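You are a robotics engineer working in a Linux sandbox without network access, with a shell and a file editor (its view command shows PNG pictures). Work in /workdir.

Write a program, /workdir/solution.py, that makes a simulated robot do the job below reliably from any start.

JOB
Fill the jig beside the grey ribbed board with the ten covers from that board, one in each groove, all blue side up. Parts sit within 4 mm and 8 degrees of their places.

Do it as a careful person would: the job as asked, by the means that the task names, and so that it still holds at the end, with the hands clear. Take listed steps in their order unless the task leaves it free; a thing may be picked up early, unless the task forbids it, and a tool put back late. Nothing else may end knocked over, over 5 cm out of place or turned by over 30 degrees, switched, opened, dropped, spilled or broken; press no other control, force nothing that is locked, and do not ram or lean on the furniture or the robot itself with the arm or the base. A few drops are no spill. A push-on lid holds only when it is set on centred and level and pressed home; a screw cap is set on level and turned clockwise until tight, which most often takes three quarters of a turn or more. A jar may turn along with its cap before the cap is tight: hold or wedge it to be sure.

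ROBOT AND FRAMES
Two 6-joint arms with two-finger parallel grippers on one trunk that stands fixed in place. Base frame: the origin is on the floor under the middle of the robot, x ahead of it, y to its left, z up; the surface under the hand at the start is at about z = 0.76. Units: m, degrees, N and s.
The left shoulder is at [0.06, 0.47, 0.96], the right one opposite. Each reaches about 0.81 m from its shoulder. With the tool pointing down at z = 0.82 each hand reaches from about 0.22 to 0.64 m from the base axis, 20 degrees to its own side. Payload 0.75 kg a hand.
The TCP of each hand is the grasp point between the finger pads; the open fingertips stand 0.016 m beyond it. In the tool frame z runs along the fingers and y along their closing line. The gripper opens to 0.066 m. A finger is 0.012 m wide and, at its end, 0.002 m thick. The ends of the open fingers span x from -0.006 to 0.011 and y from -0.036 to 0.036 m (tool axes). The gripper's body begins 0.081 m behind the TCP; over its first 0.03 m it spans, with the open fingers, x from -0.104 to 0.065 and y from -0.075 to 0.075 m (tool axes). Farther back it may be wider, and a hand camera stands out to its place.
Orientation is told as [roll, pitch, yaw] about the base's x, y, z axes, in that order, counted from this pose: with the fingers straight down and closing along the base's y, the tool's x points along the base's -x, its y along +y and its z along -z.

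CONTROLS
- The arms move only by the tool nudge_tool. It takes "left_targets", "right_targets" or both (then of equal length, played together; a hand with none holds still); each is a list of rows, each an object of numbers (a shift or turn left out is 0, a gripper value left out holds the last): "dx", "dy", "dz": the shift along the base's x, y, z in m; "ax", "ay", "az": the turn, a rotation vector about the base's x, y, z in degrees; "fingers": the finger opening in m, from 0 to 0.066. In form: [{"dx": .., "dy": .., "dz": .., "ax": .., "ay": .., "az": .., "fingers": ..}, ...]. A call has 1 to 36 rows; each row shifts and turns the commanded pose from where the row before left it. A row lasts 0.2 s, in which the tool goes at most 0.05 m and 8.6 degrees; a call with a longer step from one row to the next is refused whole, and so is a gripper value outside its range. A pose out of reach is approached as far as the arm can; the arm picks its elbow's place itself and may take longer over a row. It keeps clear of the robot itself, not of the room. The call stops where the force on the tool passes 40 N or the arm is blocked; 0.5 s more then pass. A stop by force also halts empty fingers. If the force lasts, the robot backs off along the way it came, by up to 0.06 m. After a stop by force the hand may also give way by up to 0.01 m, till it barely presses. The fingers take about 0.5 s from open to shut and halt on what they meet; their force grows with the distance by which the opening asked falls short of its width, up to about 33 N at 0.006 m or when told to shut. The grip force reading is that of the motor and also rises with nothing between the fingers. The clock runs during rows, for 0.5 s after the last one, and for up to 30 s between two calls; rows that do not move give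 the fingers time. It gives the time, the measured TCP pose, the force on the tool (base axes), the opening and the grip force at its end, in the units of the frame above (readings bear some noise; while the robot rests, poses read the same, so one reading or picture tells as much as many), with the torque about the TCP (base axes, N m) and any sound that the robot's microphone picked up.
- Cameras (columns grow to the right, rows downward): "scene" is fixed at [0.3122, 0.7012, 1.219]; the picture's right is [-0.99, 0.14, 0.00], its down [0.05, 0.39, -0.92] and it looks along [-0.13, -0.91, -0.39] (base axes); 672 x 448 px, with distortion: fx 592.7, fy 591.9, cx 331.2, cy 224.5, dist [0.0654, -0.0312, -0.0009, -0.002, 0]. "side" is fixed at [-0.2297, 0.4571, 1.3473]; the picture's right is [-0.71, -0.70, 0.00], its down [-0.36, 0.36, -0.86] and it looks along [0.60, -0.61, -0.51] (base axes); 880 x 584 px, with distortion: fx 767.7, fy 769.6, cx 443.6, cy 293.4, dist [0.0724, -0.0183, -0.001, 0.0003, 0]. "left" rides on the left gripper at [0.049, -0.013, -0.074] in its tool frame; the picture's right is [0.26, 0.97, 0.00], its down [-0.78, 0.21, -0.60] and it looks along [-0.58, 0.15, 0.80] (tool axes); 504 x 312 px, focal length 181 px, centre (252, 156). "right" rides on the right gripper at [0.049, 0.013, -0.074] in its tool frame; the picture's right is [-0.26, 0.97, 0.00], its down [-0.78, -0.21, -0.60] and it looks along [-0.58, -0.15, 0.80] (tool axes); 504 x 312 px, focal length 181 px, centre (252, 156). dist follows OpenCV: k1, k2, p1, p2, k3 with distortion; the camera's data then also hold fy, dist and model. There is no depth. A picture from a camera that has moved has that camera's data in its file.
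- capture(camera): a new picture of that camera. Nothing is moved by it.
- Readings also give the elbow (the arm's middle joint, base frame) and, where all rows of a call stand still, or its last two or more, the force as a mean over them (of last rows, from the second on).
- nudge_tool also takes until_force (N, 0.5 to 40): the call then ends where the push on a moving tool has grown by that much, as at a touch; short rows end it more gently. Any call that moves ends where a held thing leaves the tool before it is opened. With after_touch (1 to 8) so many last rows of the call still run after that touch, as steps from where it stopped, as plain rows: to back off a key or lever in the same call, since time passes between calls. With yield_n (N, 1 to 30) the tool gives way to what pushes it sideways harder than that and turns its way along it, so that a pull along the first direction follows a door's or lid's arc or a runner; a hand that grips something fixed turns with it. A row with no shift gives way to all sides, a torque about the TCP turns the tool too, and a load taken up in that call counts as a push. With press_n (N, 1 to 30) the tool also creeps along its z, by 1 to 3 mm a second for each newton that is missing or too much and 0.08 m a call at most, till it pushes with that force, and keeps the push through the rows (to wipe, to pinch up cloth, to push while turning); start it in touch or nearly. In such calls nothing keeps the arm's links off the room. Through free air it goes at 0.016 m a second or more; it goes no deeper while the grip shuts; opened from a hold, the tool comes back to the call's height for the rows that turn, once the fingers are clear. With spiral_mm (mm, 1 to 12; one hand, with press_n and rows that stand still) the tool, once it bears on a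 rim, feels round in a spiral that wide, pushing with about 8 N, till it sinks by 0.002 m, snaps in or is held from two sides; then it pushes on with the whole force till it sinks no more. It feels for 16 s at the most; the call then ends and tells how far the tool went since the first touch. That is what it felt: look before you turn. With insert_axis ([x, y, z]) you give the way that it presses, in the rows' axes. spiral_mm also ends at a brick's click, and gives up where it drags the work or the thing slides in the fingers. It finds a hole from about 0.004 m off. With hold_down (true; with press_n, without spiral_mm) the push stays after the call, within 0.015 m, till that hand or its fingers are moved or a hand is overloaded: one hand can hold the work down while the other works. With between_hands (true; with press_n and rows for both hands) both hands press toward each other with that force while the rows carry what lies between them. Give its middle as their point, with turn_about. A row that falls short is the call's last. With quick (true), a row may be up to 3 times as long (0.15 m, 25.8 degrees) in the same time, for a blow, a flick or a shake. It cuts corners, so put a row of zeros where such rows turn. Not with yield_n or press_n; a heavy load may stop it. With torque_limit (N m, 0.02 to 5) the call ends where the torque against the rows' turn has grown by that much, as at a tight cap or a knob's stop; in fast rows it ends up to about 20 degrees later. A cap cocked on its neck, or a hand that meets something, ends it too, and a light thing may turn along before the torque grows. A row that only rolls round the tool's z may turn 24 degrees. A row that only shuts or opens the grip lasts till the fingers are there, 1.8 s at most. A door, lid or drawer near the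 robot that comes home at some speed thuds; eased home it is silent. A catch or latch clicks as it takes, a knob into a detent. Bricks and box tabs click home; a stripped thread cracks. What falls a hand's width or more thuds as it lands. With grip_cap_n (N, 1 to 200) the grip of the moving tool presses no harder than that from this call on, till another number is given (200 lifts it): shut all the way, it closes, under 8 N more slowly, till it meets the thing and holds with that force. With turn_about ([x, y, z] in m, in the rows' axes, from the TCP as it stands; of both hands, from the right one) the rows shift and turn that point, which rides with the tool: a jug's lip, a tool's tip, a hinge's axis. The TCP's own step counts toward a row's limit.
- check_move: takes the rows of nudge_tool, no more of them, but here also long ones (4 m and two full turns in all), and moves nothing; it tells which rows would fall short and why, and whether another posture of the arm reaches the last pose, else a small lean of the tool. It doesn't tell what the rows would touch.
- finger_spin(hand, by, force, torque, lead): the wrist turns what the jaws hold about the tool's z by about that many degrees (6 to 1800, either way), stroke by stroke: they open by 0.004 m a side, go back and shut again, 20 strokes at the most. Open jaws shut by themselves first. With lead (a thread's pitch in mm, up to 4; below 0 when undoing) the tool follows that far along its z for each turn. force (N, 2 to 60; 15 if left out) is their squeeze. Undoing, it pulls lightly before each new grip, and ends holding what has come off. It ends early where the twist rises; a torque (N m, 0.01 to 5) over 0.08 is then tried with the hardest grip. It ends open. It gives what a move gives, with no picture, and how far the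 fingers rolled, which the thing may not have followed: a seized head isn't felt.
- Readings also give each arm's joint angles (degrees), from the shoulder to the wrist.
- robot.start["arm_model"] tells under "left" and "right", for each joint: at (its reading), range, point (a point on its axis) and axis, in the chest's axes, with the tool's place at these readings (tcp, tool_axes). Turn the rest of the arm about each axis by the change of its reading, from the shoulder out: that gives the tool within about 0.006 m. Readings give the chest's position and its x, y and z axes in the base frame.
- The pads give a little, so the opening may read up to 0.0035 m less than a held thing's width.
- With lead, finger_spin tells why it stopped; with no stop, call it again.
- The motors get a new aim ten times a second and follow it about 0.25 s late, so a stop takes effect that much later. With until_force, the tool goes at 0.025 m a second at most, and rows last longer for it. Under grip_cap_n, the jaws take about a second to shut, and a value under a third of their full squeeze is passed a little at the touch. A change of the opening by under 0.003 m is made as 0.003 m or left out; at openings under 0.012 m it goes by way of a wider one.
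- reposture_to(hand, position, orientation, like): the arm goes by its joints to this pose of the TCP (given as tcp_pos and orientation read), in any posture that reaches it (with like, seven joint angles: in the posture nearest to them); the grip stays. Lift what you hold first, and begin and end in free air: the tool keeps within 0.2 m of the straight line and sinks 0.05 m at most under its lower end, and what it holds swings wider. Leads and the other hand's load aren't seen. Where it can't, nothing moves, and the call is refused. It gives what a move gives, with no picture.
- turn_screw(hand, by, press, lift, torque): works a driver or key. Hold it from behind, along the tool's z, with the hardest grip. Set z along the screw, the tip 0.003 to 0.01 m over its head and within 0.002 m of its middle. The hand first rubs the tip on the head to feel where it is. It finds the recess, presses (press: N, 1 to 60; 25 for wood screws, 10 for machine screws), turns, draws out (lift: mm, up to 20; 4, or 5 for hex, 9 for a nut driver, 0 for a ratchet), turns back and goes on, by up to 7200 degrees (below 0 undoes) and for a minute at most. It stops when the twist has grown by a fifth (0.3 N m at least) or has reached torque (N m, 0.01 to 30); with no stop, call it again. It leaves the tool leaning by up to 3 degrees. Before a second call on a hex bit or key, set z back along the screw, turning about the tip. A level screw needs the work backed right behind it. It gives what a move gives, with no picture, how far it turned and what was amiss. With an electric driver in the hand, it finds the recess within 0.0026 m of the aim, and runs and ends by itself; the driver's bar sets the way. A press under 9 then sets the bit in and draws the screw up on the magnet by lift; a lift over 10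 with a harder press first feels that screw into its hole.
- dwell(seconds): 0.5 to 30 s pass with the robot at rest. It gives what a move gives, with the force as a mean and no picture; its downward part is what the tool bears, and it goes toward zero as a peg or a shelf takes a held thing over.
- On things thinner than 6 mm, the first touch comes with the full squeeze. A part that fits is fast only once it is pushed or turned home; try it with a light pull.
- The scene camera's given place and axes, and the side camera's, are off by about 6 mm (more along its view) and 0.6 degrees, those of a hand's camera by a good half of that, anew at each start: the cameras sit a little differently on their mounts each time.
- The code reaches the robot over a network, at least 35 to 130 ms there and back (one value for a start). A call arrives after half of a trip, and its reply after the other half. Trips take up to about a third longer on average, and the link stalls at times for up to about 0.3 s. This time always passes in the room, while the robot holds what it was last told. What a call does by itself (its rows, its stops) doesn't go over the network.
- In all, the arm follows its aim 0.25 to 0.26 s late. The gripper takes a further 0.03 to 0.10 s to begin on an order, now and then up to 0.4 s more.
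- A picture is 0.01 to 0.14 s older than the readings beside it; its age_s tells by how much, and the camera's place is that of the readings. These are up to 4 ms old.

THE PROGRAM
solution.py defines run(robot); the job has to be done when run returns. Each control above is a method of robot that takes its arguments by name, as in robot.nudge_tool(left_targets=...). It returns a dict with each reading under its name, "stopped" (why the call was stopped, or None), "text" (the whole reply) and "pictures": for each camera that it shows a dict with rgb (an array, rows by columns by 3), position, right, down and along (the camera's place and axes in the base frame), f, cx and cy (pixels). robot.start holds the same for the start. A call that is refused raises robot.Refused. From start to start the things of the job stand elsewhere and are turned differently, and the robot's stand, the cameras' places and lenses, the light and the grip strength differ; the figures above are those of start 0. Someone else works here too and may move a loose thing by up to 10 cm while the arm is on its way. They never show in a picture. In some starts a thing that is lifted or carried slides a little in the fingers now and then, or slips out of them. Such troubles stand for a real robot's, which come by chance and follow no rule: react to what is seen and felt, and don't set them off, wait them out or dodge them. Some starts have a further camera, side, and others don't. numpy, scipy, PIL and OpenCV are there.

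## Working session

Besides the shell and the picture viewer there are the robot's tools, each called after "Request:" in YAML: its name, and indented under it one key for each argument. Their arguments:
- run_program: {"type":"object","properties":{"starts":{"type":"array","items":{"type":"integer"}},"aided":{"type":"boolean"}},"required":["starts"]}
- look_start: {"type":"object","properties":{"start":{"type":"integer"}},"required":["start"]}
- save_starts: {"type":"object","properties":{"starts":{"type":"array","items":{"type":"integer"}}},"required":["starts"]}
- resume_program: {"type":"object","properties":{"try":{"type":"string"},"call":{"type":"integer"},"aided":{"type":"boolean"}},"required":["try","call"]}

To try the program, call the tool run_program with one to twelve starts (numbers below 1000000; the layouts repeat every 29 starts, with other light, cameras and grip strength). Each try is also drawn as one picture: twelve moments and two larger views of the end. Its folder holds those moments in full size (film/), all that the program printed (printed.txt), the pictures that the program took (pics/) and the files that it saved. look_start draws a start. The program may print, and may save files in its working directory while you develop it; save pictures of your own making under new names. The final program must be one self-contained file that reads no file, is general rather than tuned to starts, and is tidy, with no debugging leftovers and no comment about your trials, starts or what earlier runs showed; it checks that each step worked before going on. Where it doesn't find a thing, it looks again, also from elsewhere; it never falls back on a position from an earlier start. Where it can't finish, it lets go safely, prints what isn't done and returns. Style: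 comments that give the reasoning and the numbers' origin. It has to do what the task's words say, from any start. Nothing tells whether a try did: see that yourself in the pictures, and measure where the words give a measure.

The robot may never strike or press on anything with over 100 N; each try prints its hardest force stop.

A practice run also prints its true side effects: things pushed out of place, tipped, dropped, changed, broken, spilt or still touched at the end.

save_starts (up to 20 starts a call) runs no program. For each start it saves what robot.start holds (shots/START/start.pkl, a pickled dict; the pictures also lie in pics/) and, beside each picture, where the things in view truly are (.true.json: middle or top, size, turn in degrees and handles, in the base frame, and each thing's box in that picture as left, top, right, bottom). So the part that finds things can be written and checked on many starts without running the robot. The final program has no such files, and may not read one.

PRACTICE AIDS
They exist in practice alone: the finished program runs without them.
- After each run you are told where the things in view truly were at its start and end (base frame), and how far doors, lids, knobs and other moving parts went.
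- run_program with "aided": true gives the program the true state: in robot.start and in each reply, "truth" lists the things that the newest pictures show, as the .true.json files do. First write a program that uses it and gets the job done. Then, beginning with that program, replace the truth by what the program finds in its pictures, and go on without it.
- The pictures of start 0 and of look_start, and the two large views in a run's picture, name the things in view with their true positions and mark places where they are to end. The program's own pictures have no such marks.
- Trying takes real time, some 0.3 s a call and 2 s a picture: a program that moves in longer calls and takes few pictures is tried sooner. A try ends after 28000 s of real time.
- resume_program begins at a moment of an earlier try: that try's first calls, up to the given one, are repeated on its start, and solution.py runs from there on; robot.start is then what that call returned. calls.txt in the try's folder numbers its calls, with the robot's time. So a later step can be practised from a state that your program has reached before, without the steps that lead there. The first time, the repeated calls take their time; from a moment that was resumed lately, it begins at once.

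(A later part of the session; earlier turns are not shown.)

```bash
cd /workdir && cat src/40_arm.py src/90_dev.py build.py resume.py x4.py
```

```text
# ---------------------------------------------------------------------------
# Moving. Poses are those of the tip frame: tool axes, midway between the
# ends of the fingers.
# ---------------------------------------------------------------------------

TIP = shift(3 * MM, 0, 16 * MM)
FINGERS_DOWN = np.diag([-1.0, 1.0, -1.0, 1.0])
JOINTS = [0, 1, 3, 4, 5, 6]   # the third of the seven that are read never moves
WRIST = 0.216                 # from the wrist's centre to the fingertips
EASY_REACH = 0.55             # shoulder to wrist; beyond it the hand comes to rest less exactly
PLAN_REACH = 0.588
FULL_REACH = 0.598            # the elbow is straight at 0.606
TRAVEL_HEIGHT = 0.80          # the tallest thing near the work, a hand roller, ends at 0.785
OPEN = 0.066

# Friction lets each joint rest anywhere in a band round its command. The bands' middles and
# half widths were measured; the shoulder's is worth 20 mm at the fingertips. So every exact
# move ends with a run-up, which brings each joint to a known edge of its band.
BAND_MIDDLE = np.array([0.0, 1.3, 0.22, 0.0, -0.05, 0.0]) * DEG
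BAND_HALF = np.array([0.15, 1.05, 0.25, 0.1, 0.1, 0.15]) * DEG
RUN_UP = np.array([1.0, -4.0, -2.2, 1.2, 1.2, 1.2]) * DEG   # from about 25 mm above
EASE = 0.7                    # of half a band; more would set the joint moving back


class Setback(Exception):
    """A step didn't work out; the scene has to be looked at anew."""


class Arm:
    """One arm, its gripper and its camera."""

    def __init__(self, robot, side):
        self.robot, self.side = robot, side
        model = robot.start["arm_model"][side]
        chest = frame(np.array(robot.start["chest axes"]).T, robot.start["chest position"])
        self.zero = np.radians(model["at"])[JOINTS]
        self.limits = np.radians(model["range"])[JOINTS]
        self.points = apply(chest, np.array(model["point"])[JOINTS])
        self.axes = unit(np.array(model["axis"])[JOINTS] @ chest[:3, :3].T)
        self.home = chest @ frame(np.array(model["tool_axes"]).T, model["tcp"]) @ TIP
        self.shoulder = self.points[1]
        self.outward = np.sign(self.shoulder[1])

        # The hand truly is tilted by some degrees about its tips and some millimetres higher or
        # lower than it reads. Both are learned from the level tops of the board and the jig.
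        self.tilt, self.lift = np.eye(4), 0.0
        self.doubt, self.levelled_at = np.array([6 * MM, 3 * DEG]), np.eye(4)
        self.middle = {"down": BAND_MIDDLE.copy(), "level": BAND_MIDDLE.copy()}
        self.held = None   # the Cover in the fingers, in the tip frame
        self.read(robot.start)
        self.aim = self.q.copy()

        shot = robot.start["pictures"][side]
        camera = frame(np.array([shot["right"], shot["down"], shot["along"]]).T, shot["position"])
        self.gain = white_balance(shot["rgb"])
        self.mount = calibrate_mount(shot, inv(self.tip) @ camera, self.gain, self.width)

    # Kinematics

    def forward(self, q):
        """The tip's pose as it reads at joint angles q, and its Jacobian."""
        T, points, axes = np.eye(4), [], []
        for point, axis, angle in zip(self.points, self.axes, q - self.zero):
            points.append(apply(T, point))
            axes.append(T[:3, :3] @ axis)
            step = pose(turn=axis * angle)
            step[:3, 3] = point - step[:3, :3] @ point
            T = T @ step
        T = T @ self.home
        return T, np.vstack([np.cross(axes, T[:3, 3] - np.array(points)).T, np.transpose(axes)])

    def true_pose(self, q):
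        T = self.forward(q)[0]
        return frame(self.tilt[:3, :3] @ T[:3, :3], T[:3, 3] + [0, 0, self.lift])

    @property
    def tip(self):
        return self.true_pose(self.q)

    def as_read(self, T):
        return frame(self.tilt[:3, :3].T @ T[:3, :3], T[:3, 3] - [0, 0, self.lift])

    def solve(self, target, q):
        """The joint angles near q for a true pose, or None."""
        target = self.as_read(target)
        for _ in range(60):
            T, J = self.forward(q)
            miss = gap(T, target)
            if np.abs(miss).max() < 1e-6:
                return q
            step = np.linalg.solve(J.T @ J + 1e-6 * np.eye(6), J.T @ miss)
            q = q + step * min(1, 0.4 / np.abs(step).max())
        return None

    def wrist(self, tips):
        """From the shoulder to the wrist, for one pose or a stack of them."""
        return tips[..., :3, 3] - WRIST * tips[..., :3, 2] @ self.tilt[:3, :3] - self.shoulder

    def effort(self, tips, reach=PLAN_REACH):
        """How awkward poses with the fingers down are, counted like degrees of lean; inf if out of reach."""
        wrist = self.wrist(tips)
        stretch = np.linalg.norm(wrist, axis=-1)
        # The last joint can't point the tool's -x back at the shoulder.
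        turnable = np.sum(unit(wrist[..., :2]) * unit(tips[..., :2, 0]), -1) < np.cos(22 * DEG)
        # The gripper's body stands out toward -x, and tall things stand at the back of the bench.
        overhang = tips[..., 0, :] @ [-0.107, 0, -0.11, 1] - 0.55
        effort = (0.02 * (stretch - 0.3) + 0.4 * (stretch - EASY_REACH).clip(0) + 0.3 * overhang.clip(0)) / MM
        return np.where(turnable & (stretch < reach), effort, np.inf)

    def posture(self, target):
        """Joint angles for a pose with the fingers down, or level and toward the other arm; or None."""
        wrist = self.wrist(target)
        if np.linalg.norm(wrist) > FULL_REACH:
            return None
        waist = -self.outward * np.arctan2(wrist[1], wrist[0])
        if target[2, 2] < -0.5:
            guess = [waist, 0.5, 1.4, 0, 1.2, waist + self.outward * heading(target @ FINGERS_DOWN)]
        else:
            guess = [waist, 0.5, 2.3, 2.2, 1.4, -1.3 if target[0, 0] < 0 else 1.85]
        q = self.solve(target, np.array(guess))
        if q is None:
            return None
        q = (q + np.pi) % (2 * np.pi) - np.pi
        inside = (q > self.limits[:, 0] + 5 * DEG) & (q < self.limits[:, 1] - 5 * DEG)
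        return q if inside.all() else None

    # Readings and pictures

    def read(self, reply):
        """Joint angles and pose are both rounded; together they give the joints more finely."""
        def reading(name):
            return reply[f"{self.side}_{name}"]

        turn = Rotation.from_euler("xyz", reading("orientation"), degrees=True).as_matrix()
        tip = frame(turn @ FINGERS_DOWN[:3, :3], reading("tcp_pos")) @ TIP
        q = np.radians(reading("joint angles"))[JOINTS]
        T, J = self.forward(q)
        weight = 1 / np.repeat([1e-4, 8e-4], 3)
        A = np.vstack([J * weight[:, None], np.eye(6) / 5e-4])
        self.q = q + np.linalg.lstsq(A, np.r_[gap(T, tip) * weight, np.zeros(6)], rcond=None)[0]
        self.width = reading("width")

    def look(self):
        shot = self.robot.capture(camera=self.side)["pictures"][self.side]
        # The errors drift with the posture, so doubt comes back as the hand moves on.
        moved = min(np.linalg.norm(gap(self.levelled_at, self.tip) / np.repeat([0.15, 60 * DEG], 3)), 1)
        doubt = np.hypot(self.doubt, moved * np.array([2.5 * MM, 2 * DEG]))
        picture = Picture(shot, self.tip, self.mount, self.gain, self.width, doubt)
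        trace(picture)  # DEV
        return picture

    def level(self, picture, fit, height):
        """Correct the hand's pose so that a fitted top is level and at its known height."""
        turn = spin(*np.cross(fit.pose[:3, 2], [0, 0, 1]))
        pivot = shift(*picture.tip[:3, 3])
        change = pivot @ turn @ inv(pivot)
        rise = height - (change @ fit.pose)[2, 3]
        self.tilt, self.lift = turn @ self.tilt, self.lift + rise
        self.doubt = picture.doubt = np.array([fit.doubt[2], fit.doubt[3:5].max()])
        self.levelled_at = picture.tip = self.tip
        note("   level", fit.count, round(fit.share, 2), "turn", gap(np.eye(4), turn)[3:5] / DEG, "rise", round(rise / MM, 1), "tilt", gap(np.eye(4), self.tilt)[3:5] / DEG, "lift", round(self.lift / MM, 1), "doubt", picture.doubt / [MM, DEG])  # DEV
        return shift(z=rise) @ change @ fit.pose

    # Motion

    def take_over(self):
        """Rows count from the commanded pose, which can't be read; so set it, such that the arm stays put."""
        self.aim = self.q - self.bands(self.q)
        tcp = self.forward(self.aim)[0] @ inv(TIP)
        angles = Rotation.from_matrix((tcp @ FINGERS_DOWN)[:3, :3]).as_euler("xyz", degrees=True)
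        try:
            self.read(self.robot.reposture_to(hand=self.side, position=tcp[:3, 3].tolist(), orientation=angles.tolist(),
                                              like=np.insert(np.degrees(self.aim), 2, 0).tolist()))
        except self.robot.Refused as refusal:
            print(f"The {self.side} arm's command is taken to be where it stands: {refusal}")

    def play(self, aims, width=None):
        """Command the joints through these angles, as rows of at most 30 mm and 7 degrees."""
        rows = []
        last = self.forward(self.aim)[0] @ inv(TIP)
        for aim in aims:
            whole = gap(last, self.forward(aim)[0] @ inv(TIP))
            count = 1 + int(max(np.linalg.norm(whole[:3]) / (30 * MM), np.linalg.norm(whole[3:]) / (7 * DEG),
                                np.abs(aim - self.aim).max() / (7 * DEG)))
            for q in np.linspace(self.aim, aim, count + 1)[1:]:
                T = self.forward(q)[0] @ inv(TIP)
                step = gap(last, T)
                rows.append(dict(zip(("dx", "dy", "dz", "ax", "ay", "az"), np.r_[step[:3], step[3:] / DEG].tolist())))
                last = T
            self.aim = aim.copy()
        if width is not None:
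            rows[0]["fingers"] = width
        for first in range(0, len(rows), 36):
            reply = self.robot.nudge_tool(**{f"{self.side}_targets": rows[first:first + 36]})
            self.read(reply)
            lost = self.held is not None and not self.grips_cover()
            if lost:
                self.held = None
            if lost or reply["stopped"]:
                self.take_over()
                raise Setback(f"the {self.side} arm stopped: {reply['stopped'] or 'its fingers are empty'}")

    def grips_cover(self):
        """A cover is 13 mm wide, and the pads give by up to 3.5 mm."""
        return 8.5 * MM < self.width < 15 * MM

    def set_fingers(self, width):
        self.play([self.aim] * 3, width)

    def bands(self, q):
        return self.middle["down" if self.forward(q)[0][2, 2] < -0.5 else "level"]

    def line(self, start, goal):
        """Joint angles from start to goal that keep the fingertips on a straight line."""
        ends = self.true_pose(start)[:3, 3], self.true_pose(goal)[:3, 3]
        count = 1 + int(max(np.linalg.norm(ends[1] - ends[0]) / (55 * MM), np.abs(goal - start).max() / (12 * DEG)))
        path = []
        for s in np.linspace(0, 1, count + 1)[1:]:
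            q = start + (goal - start) * s
            on_line = self.solve(frame(self.true_pose(q)[:3, :3], ends[0] + (ends[1] - ends[0]) * s), q)
            path.append(q if on_line is None or np.abs(on_line - q).max() > 40 * DEG else on_line)
        return path

    def shifted(self, q, vector):
        """Joint angles with the hand shifted from where it is at q; q itself if that is out of reach."""
        moved = self.solve(shift(*vector) @ self.true_pose(q), q)
        return q if moved is None else moved

    def leading(self, path):
        """Commands for a path of joint angles: each joint is led by half its band, the way it moves."""
        leads = [np.tanh((b - a) / (0.1 * DEG)) * BAND_HALF for a, b in zip(path, path[1:])]
        return [q - self.bands(q) + lead for q, lead in zip(path, leads[:1] + leads)]

    def withdraw(self, vector):
        """Straight away from the work."""
        commands = self.leading([self.q] + [self.shifted(self.q, s * np.array(vector)) for s in (0.3, 1)])
        self.play(commands + commands[-1:])

    def travel(self, target):
        """The joint angles that carry the hand over the bench to above a pose, and the posture there."""
        goal = self.posture(target)
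        if goal is None:
            raise Setback(f"a pose is out of the {self.side} arm's reach")
        start, end = (self.shifted(q, [0, 0, max(TRAVEL_HEIGHT - self.true_pose(q)[2, 3], 0) + 15 * MM])
                      for q in (self.q, goal))
        return [start] + self.line(start, end), goal

    def pass_through(self, target, width=None):
        self.play(self.leading([self.q] + self.travel(target)[0]), width)

    def go(self, target, width=None):
        """To a pose, within some millimetres."""
        path, goal = self.travel(target)
        self.run_up(goal, width, before=path)

    def run_up(self, q, width=None, before=(), back=None, learn=0.7):
        """Bring every joint to q from a known side: from above, or straight from back metres behind.
        Then ease the commands toward the bands' middles, since a joint at the edge of its band creeps on."""
        start = RUN_UP if back is None else self.shifted(q, -back * self.true_pose(q)[:3, 2]) - q
        middle = self.bands(q)
        aim = q - middle - np.sign(start) * BAND_HALF
        steps = [aim + start * s for s in (1, 0.75, 0.55, 0.4, 0.27, 0.16, 0.07, 0, 0)]
        self.play([*self.leading([self.q, *before, q + start]), *steps, aim + np.sign(start) * EASE * BAND_HALF], width)
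        note("     band", self.side, (self.q - q) / DEG * 10, middle / DEG * 10)  # DEV
        middle += learn * (self.q - q).clip(-DEG, DEG)
        middle[:] = middle.clip(BAND_MIDDLE - 1.5 * DEG, BAND_MIDDLE + 1.5 * DEG)

    def reach(self, target):
        """The joint angles for a pose close by."""
        goal = self.solve(target, self.q)
        if goal is None:
            raise Setback(f"a pose is out of the {self.side} arm's reach")
        return goal

    def settle(self, target, tolerance, width=None, back=None):
        """To a pose close by; tells whether it got within a tolerance along the tool's axes. The joints
        stick and slip by about 0.7 mm each time, so the run-up is repeated till the readings are right."""
        goal, middle, short = self.reach(target), self.bands(self.q).copy(), []
        for attempt in range(12):
            self.run_up(goal, width, back=back, learn=0.4)
            miss = apply(inv(target), self.tip[:3, 3])
            note("   settle", attempt, miss / MM)  # DEV
            if (np.abs(miss) < np.array(tolerance) * (1 + attempt / 10)).all():
                return True
            short.append(-miss[2])
            if attempt >= 2 and min(short[-3:]) > 1.2 * MM and short[-1] > 0.75 * short[-3]:
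                break   # something is in the way
        self.bands(self.q)[:] = middle
        return False

    def press(self, target, width):
        """Come down on something by aiming beyond it; 4 mm too far give 5 to 25 N."""
        self.run_up(self.reach(target), width, learn=0)


import pickle as _pk, copy as _cp, time as _tm
np.set_printoptions(precision=1, suppress=True, linewidth=220)
_SPY = []
def note(*a): print(f'[{len(_SPY[0].log) if _SPY else 0}]', *a)
def trace(p):
    s = _SPY[0]; s.pics += 1
    s.log[-1][2]['state'] = dict(tip=p.tip.copy(), mount=p.mount.copy(), doubt=np.array(p.doubt))
    note('  picture', s.pics, s.log[-1][1]['camera'])
class Spy:
    """Development only: records calls and replies."""
    def __init__(s, r): s._r = r; s.log = []; s.start = r.start; s.Refused = r.Refused; s.pics = 0
    def __getattr__(s, name):
        f = getattr(s._r, name)
        def call(**kw):
            d = f(**kw)
            e = {k: v for k, v in d.items() if k not in ('pictures',)}
            if d.get('pictures'):
                e['pictures'] = {c: dict(p, rgb=cv2.imencode('.png', p['rgb'])[1]) for c, p in d['pictures'].items()}
            s.log.append((name, _cp.deepcopy(kw), e)); return d
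        return call
_run = run
def run(robot):
    spy = Spy(robot); _SPY[:] = [spy]
    try: _run(spy)
    except BaseException:
        import traceback; print(traceback.format_exc())
    finally:
        _pk.dump((spy.start, spy.log), open('log.pkl', 'wb'))
        print('cpu', _tm.process_time())
        print('\n' * 4000)
import sys
final = 'final' in sys.argv
parts = ['10_geom', '30_vision', '40_arm', '50_job'] + ([] if final else ['90_dev'])
s = ''.join(open(f'src/{p}.py').read() for p in parts)
for a in sys.argv[1:]:
    if a.endswith('.py'): s += open(a).read()
if final: s = ''.join(l for l in s.splitlines(True) if not l.rstrip().endswith('# DEV'))
compile(s, 'solution.py', 'exec')
open('solution.py', 'w').write(s)
print(len(s.splitlines()), 'lines')

def resumed(robot, name):
    """Development only: a Job for a resumed try."""
    now = robot.start
    old = _pk.load(open(f'/workdir/runs/{name}/log.pkl', 'rb'))[0]
    robot.start = old
    job = Job(robot)
    for arm in job.arms:
        arm.read(now); arm.take_over()
    return job
def _run(robot):
    job = resumed(robot, '015_start6')
    job.board = pose((.3667, .0764, BOARD_TOP), (0, 0, -85.5 * DEG))
    job.jig = pose((.316, -.1094, JIG_TOP), (0, 0, -51 * DEG))
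    job.inspect_jig()
    for _ in range(3):
        if not job.askew.any(): break
        job.straighten(np.flatnonzero(job.askew)[0])
        job.inspect_jig()
```

```bash
cd /workdir && sed -n 1,330p src/50_job.py
```

```text
# ---------------------------------------------------------------------------
# The job
# ---------------------------------------------------------------------------

HOVER = 25 * MM          # the last look before a grip or a release is taken from this far
PICK_WIDTH = 24 * MM     # 5 mm to spare on each side, and the neighbours are 26 mm away
RELEASE_WIDTH = 14 * MM   # frees a cover, and the fingertips then barely reach over its neighbours
PRESS_WIDTH = 8 * MM      # both fingertips are on one cover's face
HANDOVER_WIDTH = 45 * MM
GRIP_OFFSET = 9 * MM     # off the middle: clear of the ribs, and with room for the other hand
HAND_GAP = 19 * MM       # between two hands on one cover; their fingertips are 10 mm wide
LEANS = np.arange(-30, 31, 5) * DEG   # about the closing line; 15 degrees give 55 mm more reach
MOST_PRESSES = 4
MOST_ROLL = 7.5 * DEG    # rolls are seen to about 3 degrees; up to 10 a cover rights itself, from 14 it stays
DETOUR = 25              # what putting a cover down and taking it up again counts, like degrees of lean
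HALF_TURN = spin(z=np.pi)
BENCH = [np.array([x, y]) for x in (0.3, 0.45) for y in np.arange(-0.3, 0.31, 0.15)]   # places to search
MAT_SPOTS = [pose((x, y, TABLE), (0, 0, np.pi / 2))
             for x in np.arange(0.28, 0.44, 0.03) for y in np.arange(-0.09, 0.1, 0.03)]


class Cover:
    """A cover whose frame lies in its rim, with z toward the side that the hand sees."""

    def __init__(self, T, blue):
        self.pose, self.blue = T, blue
        self.gripped_at = T     # for one in the fingers: where it was before it may have slid
        self.deep = False       # so far between the fingers that it would fall too far into its groove
        self.set_aside = False  # to be put down, so that the hand is free to look round

    def corners(self):
        depth = -COVER_THICK if self.blue else COVER_THICK
        return apply(self.pose, [[x, y, z] for x in (-33 * MM, 33 * MM) for y in (-7 * MM, 7 * MM) for z in (0, depth)])


def grasp(blue, lean, offset=GRIP_OFFSET):
    """The tip's pose in a cover's frame. The pads have to span the 2.3 mm of straight wall at the rim,
    but in the jig each millimetre beyond that adds to the cover's fall."""
    depth = 2.7 * MM - 2.5 * MM * abs(np.sin(lean)) if blue else 1.2 * MM
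    return shift(offset, 0, -depth) @ FINGERS_DOWN @ spin(y=lean)


def grasps(blue):
    return np.array([grasp(blue, lean) for lean in LEANS])


def both_ways(poses):
    """Each pose, and next to it the same turned by half a turn."""
    return np.array([T @ turn for T in poses for turn in (np.eye(4), HALF_TURN)]).reshape(-1, 4, 4)


def within(T, half, points):
    return (np.abs(apply(inv(T), points)[..., :2]) < half).all(-1)


def distance(T, point):
    return np.linalg.norm(T[:2, 3] - point[:2])


def fingertips(tip, width, inner=COVER_HALF[1] + MM):
    """Points under the ends of both fingers, on their way from this opening in to a cover's sides."""
    return apply(tip, [[x, side * y, 0] for x in np.linspace(-4.6 * MM, 5.5 * MM, 5) for side in (1, -1)
                       for y in np.linspace(inner, width / 2 + 3 * MM, 4)])


class Job:
    def __init__(self, robot):
        self.left, self.right = self.arms = Arm(robot, "left"), Arm(robot, "right")
        self.board = self.jig = None
        self.loose = []                # covers that lie about; those on the board move with it
        self.filled = np.zeros(len(GROOVES), bool)    # with a cover, blue side up
        self.askew = np.zeros(len(GROOVES), bool)     # which is rolled
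        self.presses = np.zeros(len(GROOVES), int)
        self.parked = set()
        self.taken_spots = []          # resting places that turned out not to be free
        self.misses = []               # (arm, place) of grips that failed
        self.stock_taken = False
        self.last_place = np.array([0.33, 0.0])   # where the hand was at the last setback

    def other(self, arm):
        return self.right if arm is self.left else self.left

    def park(self, arm):
        if arm not in self.parked:
            arm.pass_through(shift(0.31, 0.38 * arm.outward, 1.0) @ FINGERS_DOWN)
            self.parked.add(arm)

    def use(self, arm):
        """The arms share the middle of the bench, so only one works there at a time."""
        self.park(self.other(arm))
        self.parked.discard(arm)

    # What lies where

    def on_board(self, T):
        return within(self.board, BOARD_HALF + 10 * MM, T[:3, 3])

    def seat(self, groove):
        return self.jig @ shift(0, GROOVES[groove], SEAT)

    def ground(self, points, without=None):
        """The height of what lies under each point, leaving out a cover at the given pose."""
        height = np.full(points.shape[:-1], TABLE)
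        height[within(self.board, BOARD_HALF, points)] = TABLE + 3 * MM
        for x in (-57, -19, 19, 57):
            height[within(self.board @ shift(x * MM), [2.5 * MM, 96 * MM], points)] = BOARD_TOP
        if self.jig is not None:
            height[within(self.jig, JIG_HALF, points)] = JIG_TOP
            for groove in np.flatnonzero(self.filled):
                height[within(self.seat(groove), COVER_HALF + MM, points)] = JIG_TOP + SEAT
        for cover in self.loose:
            if cover is not without:
                under = within(cover.pose, COVER_HALF, points)
                height[under] = np.maximum(height[under], cover.pose[2, 3] + (0 if cover.blue else COVER_THICK))
        return height

    def resting(self, picture, T, blue, without):
        """The pose of a cover seen at T if it rests on what lies under it: it bridges the
        two supports, one on each side of its middle, that hold the middle highest."""
        T = pose(T[:3, 3], (0, 0, heading(T)))
        s = np.arange(0.5, 28, 1) * MM
        ahead, behind = (self.ground(apply(T, np.outer(s * side, [1, 0, 0])), without) for side in (1, -1))
        slope = (ahead[:, None] - behind) / (s[:, None] + s)
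        middle = behind + slope * s - 0.002 * np.abs(slope)
        best = np.unravel_index(middle.argmax(), middle.shape)
        return picture.along_ray(T, middle[best] + blue * COVER_THICK) @ spin(y=-np.arctan(slope[best]))

    def measure(self, picture, T, blue, without=None):
        """The cover at about pose T, or None if no cover's outline is there."""
        for _ in range(2):
            fit = fit_cover(picture, self.resting(picture, T, blue, without), blue,
                            picture.spread(4 * MM, 6 * DEG, 0.5 * MM, 1 * DEG))
            T = fit.pose
        note("    cover", blue, T[:3, 3] / MM, round(heading(T) / DEG), fit.count, round(fit.share, 2))  # DEV
        # A cover fills 40 % of this rectangle; the edge of an orange jig fills far more.
        alone = blue or picture.shares(T, COVER_HALF + 6 * MM)[3] < 0.58
        return Cover(T, blue) if fit.count >= 18 and fit.share > 0.65 and alone else None

    def gather(self, picture, around, half, wanted):
        """Note the covers in a rectangle that aren't known yet."""
        plane = pose((*around[:2, 3], BOARD_TOP + 2 * MM), (0, 0, heading(around)))
        for blue in (True, False):
            for T in spot_covers(picture, plane, half, blue):
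                cover = wanted(T) and self.measure(picture, T, blue)
                if cover and not any(within(known.pose, [25 * MM, 9 * MM], cover.pose[:3, 3]) for known in self.loose):
                    self.loose.append(cover)

    def see_board(self, arm, picture, point, radius):
        if self.board is None:
            riders, fits = [], find_boards(picture, shift(*point), radius, 90, [])
        else:
            riders = [cover for cover in self.loose if self.on_board(cover.pose)]
            parts = [resting_part(inv(self.board) @ cover.pose, cover.blue) for cover in riders
                     if abs(cover.pose[2, 3] - BOARD_TOP - cover.blue * COVER_THICK) < MM and cover.pose[2, 2] > np.cos(2 * DEG)]
            fits = find_boards(picture, shift(*point) @ spin(z=heading(self.board)), radius, 45, parts)
        if not fits:
            return False
        board = flat(arm.level(picture, max(fits, key=lambda fit: fit.count), BOARD_TOP), BOARD_TOP)
        for cover in riders:
            cover.pose = board @ inv(self.board) @ cover.pose
        self.board = board
        note("  board", board[:3, 3] / MM, round(heading(board) / DEG, 1))  # DEV
        return True

    def see_jig(self, arm, picture, point, radius):
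        """Other jigs stand on the bench too: ours is the empty one nearest the board, and is then followed."""
        if self.jig is None:
            last = self.board
            fits = [fit for fit in find_jigs(picture, shift(*point), radius, 90, [])
                    if picture.shares(fit.pose, JIG_HALF - 8 * MM)[2] < 0.05]
        else:
            last, parts = self.jig, [seated_part(groove) for groove in np.flatnonzero(self.filled & ~self.askew)]
            fits = [fit for fit in find_jigs(picture, shift(*point) @ spin(z=heading(last)), radius, 60, parts)
                    if distance(fit.pose, last[:2, 3]) < 0.16]
        if not fits:
            return False
        fit = max(fits, key=lambda fit: fit.count - 0.5 * distance(fit.pose, last[:2, 3]) / MM)
        self.jig = flat(arm.level(picture, fit, JIG_TOP), JIG_TOP)
        note("  jig", self.jig[:3, 3] / MM, round(heading(self.jig) / DEG, 1))  # DEV
        return True

    def track_board(self, arm, picture):
        """From close by: where the board was, or where someone has moved it."""
        return any(self.see_board(arm, picture, self.board[:2, 3], radius) for radius in (0.04, 0.13))

    def track_jig(self, arm, picture):
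        return any(self.see_jig(arm, picture, self.jig[:2, 3], radius) for radius in (0.04, 0.13))

    def overview(self, point, height, arm=None):
        """A picture from above a point. The fingers hide least just ahead of the camera."""
        arm = arm or (self.left if point[1] > 0 else self.right)
        self.use(arm)
        ahead = np.array([min(point[0], 0.47), point[1]]) - arm.shoulder[:2]
        tips = arm.shoulder[:2] + unit(ahead) * min(np.linalg.norm(ahead) - 0.35 * height, 0.51)
        view = pose((*tips, TABLE + height), (0, 0, np.arctan2(ahead[1], ahead[0]))) @ FINGERS_DOWN
        arm.go(view, None if arm.held else OPEN)
        return arm, self.look(arm)

    def seek(self, see, guess, arm=None):
        """Look for the board or the jig where it should be, then farther and farther from there.
        An arm that is given holds a cover, and keeps it low."""
        for point in [guess] + sorted(BENCH, key=lambda point: np.linalg.norm(point - guess)):
            viewer, picture = self.overview(point, 0.12 if arm else 0.23, arm)
            if see(viewer, picture, point, 0.15):
                return picture
        raise Setback("the board or the jig isn't to be seen")

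    def point_at(self, place, offset, back):
        """The arm and the tip's pose, in the frame of a place, that point at it with least effort."""
        options = [(arm, lean, turn @ shift(offset) @ FINGERS_DOWN @ spin(y=lean) @ shift(z=-back))
                   for arm in self.arms for turn in (np.eye(4), HALF_TURN) for lean in LEANS]
        arm, _, tip = min(options, key=lambda option: option[0].effort(place @ option[2]) + abs(option[1]) / DEG)
        self.use(arm)
        return arm, tip

    def view_jig(self, along, back):
        """A picture of the jig from over a point along it, with its middle in the part that the fingers leave free."""
        for _ in range(3):
            arm, tip = self.point_at(self.jig @ shift(y=along), 15 * MM, back)
            arm.go(self.jig @ shift(y=along) @ tip, OPEN)
            picture, was = arm.look(), self.jig
            if not self.track_jig(arm, picture):
                self.seek(self.see_jig, self.jig[:2, 3])
            elif distance(self.jig, was[:2, 3]) < 0.03:
                return picture
        raise Setback("the jig isn't to be seen from close above")

    def inspect_jig(self):
        """Which grooves are filled, and which covers are rolled; any other cover there counts as loose."""
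        def rolls(picture, grooves):
            """A row for each groove: the roll weighted by its sureness, and that weight."""
            found = np.zeros((len(GROOVES), 2))
            for groove in grooves:
                roll, doubt = fit_roll(picture, self.jig, groove) or (0, np.inf)
                found[groove] = roll / doubt ** 2, 1 / doubt ** 2
            return found

        self.filled[:] = self.askew[:] = False
        self.loose = [cover for cover in self.loose if not within(self.jig, JIG_HALF, cover.pose[:3, 3])]
        picture = self.view_jig(0, 0.1)
        blue = np.array([picture.shares(self.seat(groove), COVER_HALF - [6 * MM, 2 * MM])[2] for groove in range(len(GROOVES))])
        seen = rolls(picture, np.flatnonzero(blue > 0.5))
        self.filled = seen[:, 1] > 0
        for groove in np.flatnonzero(self.filled):
            picture.hide(Cover(self.seat(groove), True).corners())
        self.gather(picture, self.jig, JIG_HALF + 10 * MM, lambda T: True)
        # Blue that is neither seated nor loose is a cover rolled too far for the fit.
        tipped = [groove for groove in self.grooves() if blue[groove] > 0.3]
        # A roll shows best at a slant, so each half of the jig is seen from over the other.
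        for end in (-1, 1):
            far = np.flatnonzero(self.filled & (end * GROOVES < 0))
            if len(far):
                seen += rolls(self.view_jig(end * 40 * MM, 0.04), far)
        self.askew = np.abs(seen[:, 0]) > MOST_ROLL * seen[:, 1]
        self.filled[tipped] = self.askew[tipped] = True
        note(" filled", self.filled.astype(int), "askew", np.flatnonzero(self.askew), "rolls", seen[:, 0] / np.maximum(seen[:, 1], 1e-9) / DEG)  # DEV

    def take_stock(self):
        """Find all ten covers: in the jig, on the board, or else on the mat."""
        self.loose = []
        if self.jig is not None:
            self.inspect_jig()
        # The hand's cameras see the bench in front of the robot from about its middle.
        guess = np.array([0.36, 0.08]) if self.board is None else self.board[:2, 3]
        picture = self.seek(self.see_board, guess)
        if distance(self.board, guess) > 0.05:
            picture = self.seek(self.see_board, self.board[:2, 3])
        self.gather(picture, self.board, BOARD_HALF + 10 * MM, self.on_board)
        if self.jig is None:
            self.seek(self.see_jig, self.board[:2, 3] - [0, 0.18])

        for point in [self.last_place] + sorted(BENCH, key=lambda point: np.linalg.norm(point - self.last_place)):
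            if len(self.loose) + self.filled.sum() >= len(GROOVES):
                break
            _, picture = self.overview(point, 0.2)

            # Covers in trays and other jigs aren't ours: a stray one has mat round it.
            def stray(T):
                return not self.on_board(T) and picture.shares(T, COVER_HALF + 12 * MM)[1] > 0.25

            self.gather(picture, shift(*point), np.full(2, 0.13), stray)
        self.stock_taken = True
        note(" stock", len(self.loose), self.filled.sum())  # DEV

    def look(self, arm):
        """A picture. If the hand holds a cover, its place in the fingers is measured anew, as it may slide."""
        picture = arm.look()
        if arm.held:
            expected = picture.tip @ arm.held.gripped_at
            pivot = inv(arm.held.gripped_at)[:3, 3] * [1, 0, 0]
            # The jaws fix the cover across; it can only slide and swing between them.
            spread = [5 * MM, 0.4 * MM, (2.5 if arm.held.deep else 1.2) * MM, 1 * DEG, 4 * DEG, 0.7 * DEG]
            fits = [fit_cover(picture, expected, arm.held.blue, spread, expected @ shift(x * MM) @ spin(y=a * DEG), pivot)
                    for x, a in ((0, 0), (-5, 0), (5, 0), (0, -10), (0, 10))]
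            fit = max(fits, key=lambda fit: fit.count + 2 * (fit is fits[0]))
            note("   held", gap(np.eye(4), inv(expected) @ fit.pose) / np.repeat([MM, DEG], 3), "tip in cover", inv(inv(picture.tip) @ fit.pose)[:3, 3] / MM, fit.count, round(fit.share, 2), fit.doubt / np.repeat([MM, DEG], 3))  # DEV
            if fit.count >= 15:
                arm.held.pose = inv(picture.tip) @ fit.pose
                slid = gap(expected, fit.pose)
                if np.linalg.norm(slid[:3]) > 2.5 * MM or np.linalg.norm(slid[3:]) > 4 * DEG:
                    arm.held.gripped_at = arm.held.pose
            picture.hide(apply(picture.tip, arm.held.corners()))
        return picture

    # Planning

    def grooves(self):
        """The grooves that are still empty and have nothing lying over them."""
        def free(groove):
            line = apply(self.seat(groove), np.outer(np.linspace(-30, 30, 13) * MM, [1, 0, 0]))
            return not any(within(cover.pose, COVER_HALF + 5 * MM, line).any() for cover in self.loose)

        return [groove for groove in np.flatnonzero(~self.filled) if free(groove)]

    def spots(self):
        """Free resting places for a cover: on the board's ribs, or on the mat."""
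        def free(T):
            area = apply(T, [[x * MM, y * MM, 0] for x in range(-42, 43, 7) for y in range(-24, 25, 6)])
            return self.ground(area).max() <= T[2, 3] + MM and all(distance(T, spot) > 0.02 for spot in self.taken_spots)

        slots = [self.board @ shift(x, y) for x in ROWS for y in SLOTS]
        return [T for T in slots + MAT_SPOTS if free(T)]

    def to_grooves(self, arm, grips):
        """The effort for each free groove, both ways round (rows), and each grip (columns)."""
        return arm.effort(both_ways([self.seat(groove) for groove in self.grooves()])[:, None] @ grips)

    def to_spots(self, arm, grips, spots):
```

```bash
cd /workdir && sed -n 331,700p src/50_job.py
```

```text
        """The same for resting places, counting in the way from there to the jig with the better arm."""
        places, onward = both_ways(spots)[:, None] @ shift(z=COVER_THICK), np.full(len(spots), 2e3)
        for helper in self.arms:
            rest = self.to_grooves(helper, grasps(True)).min(0, initial=1e3) + np.abs(LEANS) / DEG
            ways = (helper.effort(places @ grasps(True)) + rest).reshape(-1, 2 * len(LEANS))
            onward = np.minimum(onward, ways.min(1))
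        # On the ribs the fingertips have more room than on the mat.
        on_mat = places[:, 0, 2, 3] < BOARD_TOP
        return arm.effort(places @ grips) + (DETOUR + np.repeat(onward, 2) + 5 * on_mat)[:, None]

    def onward(self, arm):
        """For each lean, the effort from a blue cover in this hand to the jig."""
        grips = grasps(True)
        ways = np.vstack([self.to_grooves(arm, grips), self.to_spots(arm, grips, self.spots())])
        return ways.min(0, initial=3e3) + np.abs(LEANS) / DEG

    def choose(self):
        """The easiest cover to deal with next, with the arm, the way round and the lean to take it."""
        onward = {arm: self.onward(arm) for arm in self.arms}
        options = []
        for cover in self.loose:
            # One that lies over the jig is in the way of the others.
            urgency = 500 * within(self.jig, JIG_HALF + 5 * MM, cover.pose[:3, 3])
            for arm in self.arms:
                rest = onward[arm] if cover.blue else np.abs(LEANS) / DEG + 4 * DETOUR + onward[self.other(arm)].min()
                ways = both_ways([cover.pose])
                effort = arm.effort(ways[:, None] @ grasps(cover.blue)) + rest
                way, lean = np.unravel_index(effort.argmin(), effort.shape)
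                misses = sum(missed is arm and distance(cover.pose, place) < 0.02 for missed, place in self.misses)
                options.append((effort[way, lean] + 30 * misses - urgency, arm, cover, ways[way], LEANS[lean]))
        effort, arm, cover, cover.pose, lean = min(options, key=lambda option: option[0])
        if effort == np.inf:
            raise Setback("no loose cover is within reach")
        note("choose", arm.side, cover.blue, cover.pose[:3, 3] / MM, round(heading(cover.pose) / DEG), "lean", round(lean / DEG), "effort", round(effort))  # DEV
        return arm, cover, lean

    # Handling

    def clear_grip(self, cover, lean):
        """A grip and an opening with which the fingertips touch nothing but the cover."""
        options = []
        for width in (PICK_WIDTH, PICK_WIDTH - 5 * MM):
            for slide in np.array([0, -3, 3, -6, 6, -9, -12]) * MM:
                tip = cover.pose @ grasp(cover.blue, lean, GRIP_OFFSET + slide)
                points = fingertips(tip, width)
                rise = max((self.ground(points, cover) + 0.4 * MM - points[:, 2]).max(), 0)
                options.append((rise + 0.03 * (abs(slide) + PICK_WIDTH - width), shift(z=min(rise, 1.5 * MM)) @ tip, width))
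        return min(options, key=lambda option: option[0])[1:]

    def find_again(self, arm, cover):
        """Measure a cover from just above it, with the hand levelled by what the cover lies on."""
        picture = arm.look()
        if self.on_board(cover.pose):
            if not self.track_board(arm, picture):
                raise Setback("the board isn't where it was")
        elif within(self.jig, JIG_HALF + 30 * MM, cover.pose[:3, 3]):
            self.track_jig(arm, picture)
        near = spot_covers(picture, cover.pose, np.full(2, 20 * MM), cover.blue, 30)
        seen = self.measure(picture, min(near, key=lambda T: distance(T, cover.pose[:2, 3]), default=cover.pose),
                            cover.blue, cover)
        if seen is None:
            raise Setback("a cover isn't where it was")
        cover.pose = seen.pose
        return picture

    def feel_height(self, arm, cover, tip, width):
        """Where pictures don't give the hand's height, touch the ground with the fingers on both sides of the cover."""
        def room(tip):
            points = fingertips(tip, width, width / 2)
            return (points[:, 2] - self.ground(points, cover)).min()

        for beyond in (3 * MM, 6 * MM, 9 * MM):
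            arm.press(shift(z=-room(tip) - beyond) @ tip, width)
            note("  felt", beyond / MM, room(arm.tip) / MM)  # DEV
            if room(arm.tip) > 1.8 * MM - beyond:
                arm.lift -= room(arm.tip)
                arm.doubt, arm.levelled_at = np.array([0.4 * MM, arm.doubt[1]]), arm.tip
                break
        arm.withdraw([0, 0, HOVER])

    def pick(self, arm, cover, lean):
        self.use(arm)
        self.misses.append((arm, cover.pose[:2, 3]))
        felt, deeper = False, 0.0
        for _ in range(8):
            tip, width = self.clear_grip(cover, lean)
            arm.go(shift(z=HOVER) @ tip, width)
            picture = self.find_again(arm, cover)
            tip, width = self.clear_grip(cover, lean)
            away = gap(shift(z=HOVER) @ tip, arm.tip)
            note("  away", away / np.repeat([MM, DEG], 3))  # DEV
            if np.linalg.norm(away[:3]) > 10 * MM or np.linalg.norm(away[3:]) > 8 * DEG:
                continue
            if picture.doubt[0] > 1.1 * MM and not felt:
                self.feel_height(arm, cover, tip, width)
                felt = True
                continue
            arm.settle(shift(z=-deeper) @ tip, [2 * MM, 1.5 * MM, 0.6 * MM], width)
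            arm.set_fingers(0.0)
            note("  shut", arm.width, apply(inv(tip), arm.tip[:3, 3]) / MM)  # DEV
            # The hand may rise while the fingers shut, which leaves them too high on the cover.
            if arm.grips_cover() and (deeper or arm.tip[2, 3] < tip[2, 3] + 1.2 * MM):
                break
            arm.set_fingers(width)
            arm.withdraw([0, 0, HOVER])
            if deeper:
                raise Setback("the fingers don't close on a cover")
            deeper = 1.2 * MM
        else:
            raise Setback("the hand doesn't get above the cover")
        self.loose.remove(cover)
        arm.held = centred(inv(arm.tip) @ cover.pose, cover.blue)
        arm.withdraw([0, 0, HOVER])
        self.misses.pop()
        self.look(arm)

    def release_pose(self, arm, place):
        """The tip's pose that holds the cover right over a place, with it and the fingertips 1 mm clear."""
        tip = place @ inv(arm.held.pose)
        points = fingertips(tip, RELEASE_WIDTH)
        return shift(z=max((self.ground(points) - points[:, 2]).max(), 0) + MM) @ tip

    def let_go(self, arm):
        arm.held = None
        arm.set_fingers(RELEASE_WIDTH)
        arm.withdraw([0, 0, HOVER])

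    def fill(self, arm, groove, way):
        """Only 2 mm are left between seated covers, too little for a finger. So the cover is let go
        with its belly in the groove's mouth and the fingertips just above its neighbours."""
        def target():
            return self.release_pose(arm, self.seat(groove) @ (HALF_TURN if way else np.eye(4)))

        note("fill", arm.side, groove, way)  # DEV
        arm.go(shift(z=HOVER) @ target())
        for attempt in range(9):
            if not self.track_jig(arm, self.look(arm)):
                raise Setback("the jig isn't where it was")
            tip = target()
            if arm.effort(tip, FULL_REACH) == np.inf:
                return
            miss = gap(np.eye(4), inv(self.seat(groove)) @ arm.tip @ inv(tip) @ self.seat(groove))
            note("  miss", miss / np.repeat([MM, DEG], 3), "fall", round(((tip @ arm.held.pose)[2, 3] - JIG_TOP - SEAT) / MM, 1))  # DEV
            if (np.abs(miss) < np.r_[2 * MM, 1.1 * MM, 0.9 * MM, 4 * DEG, 4 * DEG, 1.5 * DEG] * (1 + attempt / 10)).all():
                break
            if np.linalg.norm(miss[:2]) > 12 * MM or np.linalg.norm(miss[3:]) > 8 * DEG:
                arm.go(shift(z=HOVER) @ tip)
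            elif not arm.settle(tip, [1.6 * MM, 0.8 * MM, 0.6 * MM]) and arm.tip[2, 3] > tip[2, 3] + 1.2 * MM:
                raise Setback("something is in the way over a groove")
        else:
            raise Setback("the cover doesn't come to its groove")
        self.let_go(arm)
        self.filled[groove] = True
        picture = arm.look()
        if not self.track_jig(arm, picture):
            raise Setback("the jig doesn't look as it should")
        for near in np.flatnonzero(self.filled & (np.abs(GROOVES - GROOVES[groove]) < 20 * MM)):
            roll, doubt = fit_roll(picture, self.jig, near) or (np.inf, 0)
            if abs(roll) > MOST_ROLL + doubt and self.presses[near] < MOST_PRESSES:
                raise Setback("a cover doesn't lie level in its groove")

    def straighten(self, groove):
        """Friction keeps a rolled cover so. Both fingertips, side by side on its face, press it level."""
        note("straighten", groove)  # DEV
        self.presses[groove] += 1
        arm, tip = self.point_at(self.seat(groove), 0, 0)
        tip = shift(z=-fingertips(tip, PRESS_WIDTH)[:, 2].min()) @ tip
        for height in (HOVER, 8 * MM):
            arm.go(self.seat(groove) @ shift(z=height) @ tip, PRESS_WIDTH)
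            if not self.track_jig(arm, arm.look()):
                raise Setback("the jig isn't where it was")
        arm.settle(self.seat(groove) @ shift(z=5 * MM) @ tip, [3 * MM, 0.6 * MM, MM])
        arm.press(self.seat(groove) @ shift(z=-2.5 * MM) @ tip, PRESS_WIDTH)
        note("  pressed", apply(inv(self.seat(groove) @ tip), arm.tip[:3, 3]) / MM)  # DEV
        arm.withdraw([0, 0, HOVER])

    def put_down(self, arm, spot):
        """Leave the cover on a resting place, from where either arm can take it."""
        def place():
            return spot @ shift(z=arm.held.blue * COVER_THICK)

        note("put", arm.side, spot[:3, 3] / MM)  # DEV
        arm.go(shift(z=HOVER) @ place() @ inv(arm.held.pose))
        picture = self.look(arm)
        if self.on_board(spot):
            on_board = inv(self.board) @ spot
            if not self.track_board(arm, picture):
                self.seek(self.see_board, self.board[:2, 3], arm)
                return
            spot = self.board @ on_board
            if distance(place() @ inv(arm.held.pose), arm.tip[:2, 3]) > 15 * MM:
                return
            _, _, blue, orange = picture.shares(spot, COVER_HALF + [3 * MM, 12 * MM])
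            free = blue + orange < 0.1
        else:
            self.track_board(arm, picture) or self.track_jig(arm, picture)
            _, mat, blue, _ = picture.shares(spot, COVER_HALF + [8 * MM, 14 * MM])
            free = mat + blue > 0.9 and mat > 0.3
        if not free:
            self.taken_spots.append(spot[:2, 3])
            return
        cover = Cover(place(), arm.held.blue)
        arm.settle(self.release_pose(arm, cover.pose), [2 * MM, 2 * MM, MM])
        self.let_go(arm)
        self.loose.append(cover)

    def turn_over(self, giver):
        """The hands meet level and face to face, so the taker gets the cover from its blue side."""
        taker = self.other(giver)
        self.parked.clear()
        note("turn over", giver.side)  # DEV
        # 0.14 m up, the grippers' bodies clear the bench by 0.06 m.
        meeting = shift(0.35, np.clip(self.board[1, 3], -0.02, 0.12), TABLE + 0.14) @ spin(x=-np.pi / 2)
        if giver is self.right:
            meeting = meeting @ spin(y=np.pi)
        giver.go(meeting @ inv(giver.held.pose))
        self.look(giver)
        face = giver.tip @ giver.held.pose @ spin(y=np.pi)
        offset = np.clip(HAND_GAP - inv(giver.held.pose)[0, 3], GRIP_OFFSET, 20 * MM)
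        # Seen against the other hand, the cover's distance is only known to 3 mm, so reach well past it.
        grip = grasp(True, 0, offset) @ shift(z=4 * MM)

        taker.go(face @ grip @ shift(z=-0.1), HANDOVER_WIDTH)
        spread = np.array([15 * MM, 15 * MM, 12 * MM, 3 * DEG, 4 * DEG, 6 * DEG])
        for stand_off in (55 * MM, 20 * MM):
            taker.settle(face @ grip @ shift(z=-stand_off), np.full(3, 5 * MM), back=30 * MM)
            picture = taker.look()
            starts = spot_covers(picture, face, np.full(2, 30 * MM), True, 18) + [face]
            fit = max((fit_cover(picture, face, True, spread, T) for T in starts), key=lambda fit: fit.count)
            note("  face", gap(np.eye(4), inv(face) @ fit.pose) / np.repeat([MM, DEG], 3), fit.count, round(fit.share, 2), fit.doubt / np.repeat([MM, DEG], 3))  # DEV
            if fit.count < 20 or fit.share < 0.6:
                raise Setback("the cover isn't to be seen in the other hand")
            face, spread = fit.pose, np.hypot(fit.doubt, np.repeat([3 * MM, 0.5 * DEG], 3))
        taker.settle(face @ grip, [2 * MM, 1.2 * MM, 1.2 * MM], back=30 * MM)
        held = centred(inv(taker.tip) @ face, True)
        taker.set_fingers(0.0)
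        if not taker.grips_cover():
            raise Setback("the second hand didn't close on the cover")
        giver.held, taker.held, held.deep = None, held, True
        giver.set_fingers(HANDOVER_WIDTH)
        giver.withdraw(-0.06 * giver.tip[:3, 2])
        self.use(taker)
        self.look(taker)

    def deliver(self, arm):
        if not (arm.held.blue or arm.held.set_aside):
            return self.turn_over(arm)
        grip, spots = inv(arm.held.pose)[None], self.spots()
        direct, detour = self.to_grooves(arm, grip), self.to_spots(arm, grip, spots)
        if not (arm.held.deep or arm.held.set_aside) and direct.min(initial=np.inf) < detour.min(initial=np.inf):
            self.fill(arm, self.grooves()[direct.argmin() // 2], direct.argmin() % 2)
        elif detour.min(initial=np.inf) < np.inf:
            self.put_down(arm, both_ways(spots)[detour.argmin()])
        else:
            raise Setback("there is no place within reach for the cover")

    def back_off(self):
        """After a setback: an empty hand opens and draws back from whatever it is at."""
        for arm in sorted(self.arms, key=lambda arm: arm.held is not None):
            if arm not in self.parked:
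                level = arm.tip[2, 2] > -0.5
                if arm.held:
                    arm.held.set_aside = True
                else:
                    arm.set_fingers(HANDOVER_WIDTH if level else max(arm.width, RELEASE_WIDTH))
                arm.withdraw(-0.05 * arm.tip[:3, 2] if level else [0, 0, HOVER])

    def step(self):
        """Do the next thing; tells whether the job is done."""
        holder = next((arm for arm in self.arms if arm.held), None)
        askew = np.flatnonzero(self.askew & (self.presses < MOST_PRESSES))
        if holder:
            self.deliver(holder)
        elif not self.stock_taken:
            self.take_stock()
        elif len(askew):
            self.straighten(askew[0])
            self.inspect_jig()
        elif self.filled.all():
            self.inspect_jig()
            return self.filled.all() and not (self.askew & (self.presses < MOST_PRESSES)).any()
        elif self.loose:
            self.pick(*self.choose())
        else:
            raise Setback("a cover is missing")
        return False

    def work(self):
        for arm in self.arms:
            arm.take_over()
        setbacks, upset = 0, False
        for _ in range(250):
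            try:
                if upset:
                    self.back_off()
                    upset = False
                if self.step():
                    break
            except Setback as setback:
                print(f"Setback: {setback}.")
                self.stock_taken, upset, setbacks = False, True, setbacks + 1
                self.last_place = next((arm.tip[:2, 3] for arm in self.arms if arm not in self.parked), self.last_place)
                if setbacks > 12:
                    break
        for arm in self.arms:
            self.park(arm)
        print(f"{self.filled.sum()} of {len(GROOVES)} grooves are filled.")


def centred(T, blue):
    """A cover at T in the tip frame, once the jaws have shut on it: midway between them and square to them."""
    return Cover(shift(T[0, 3], 0, T[2, 3]) @ FINGERS_DOWN @ spin(y=np.arctan2(T[2, 0], -T[0, 0])), blue)


def run(robot):
    Job(robot).work()
```

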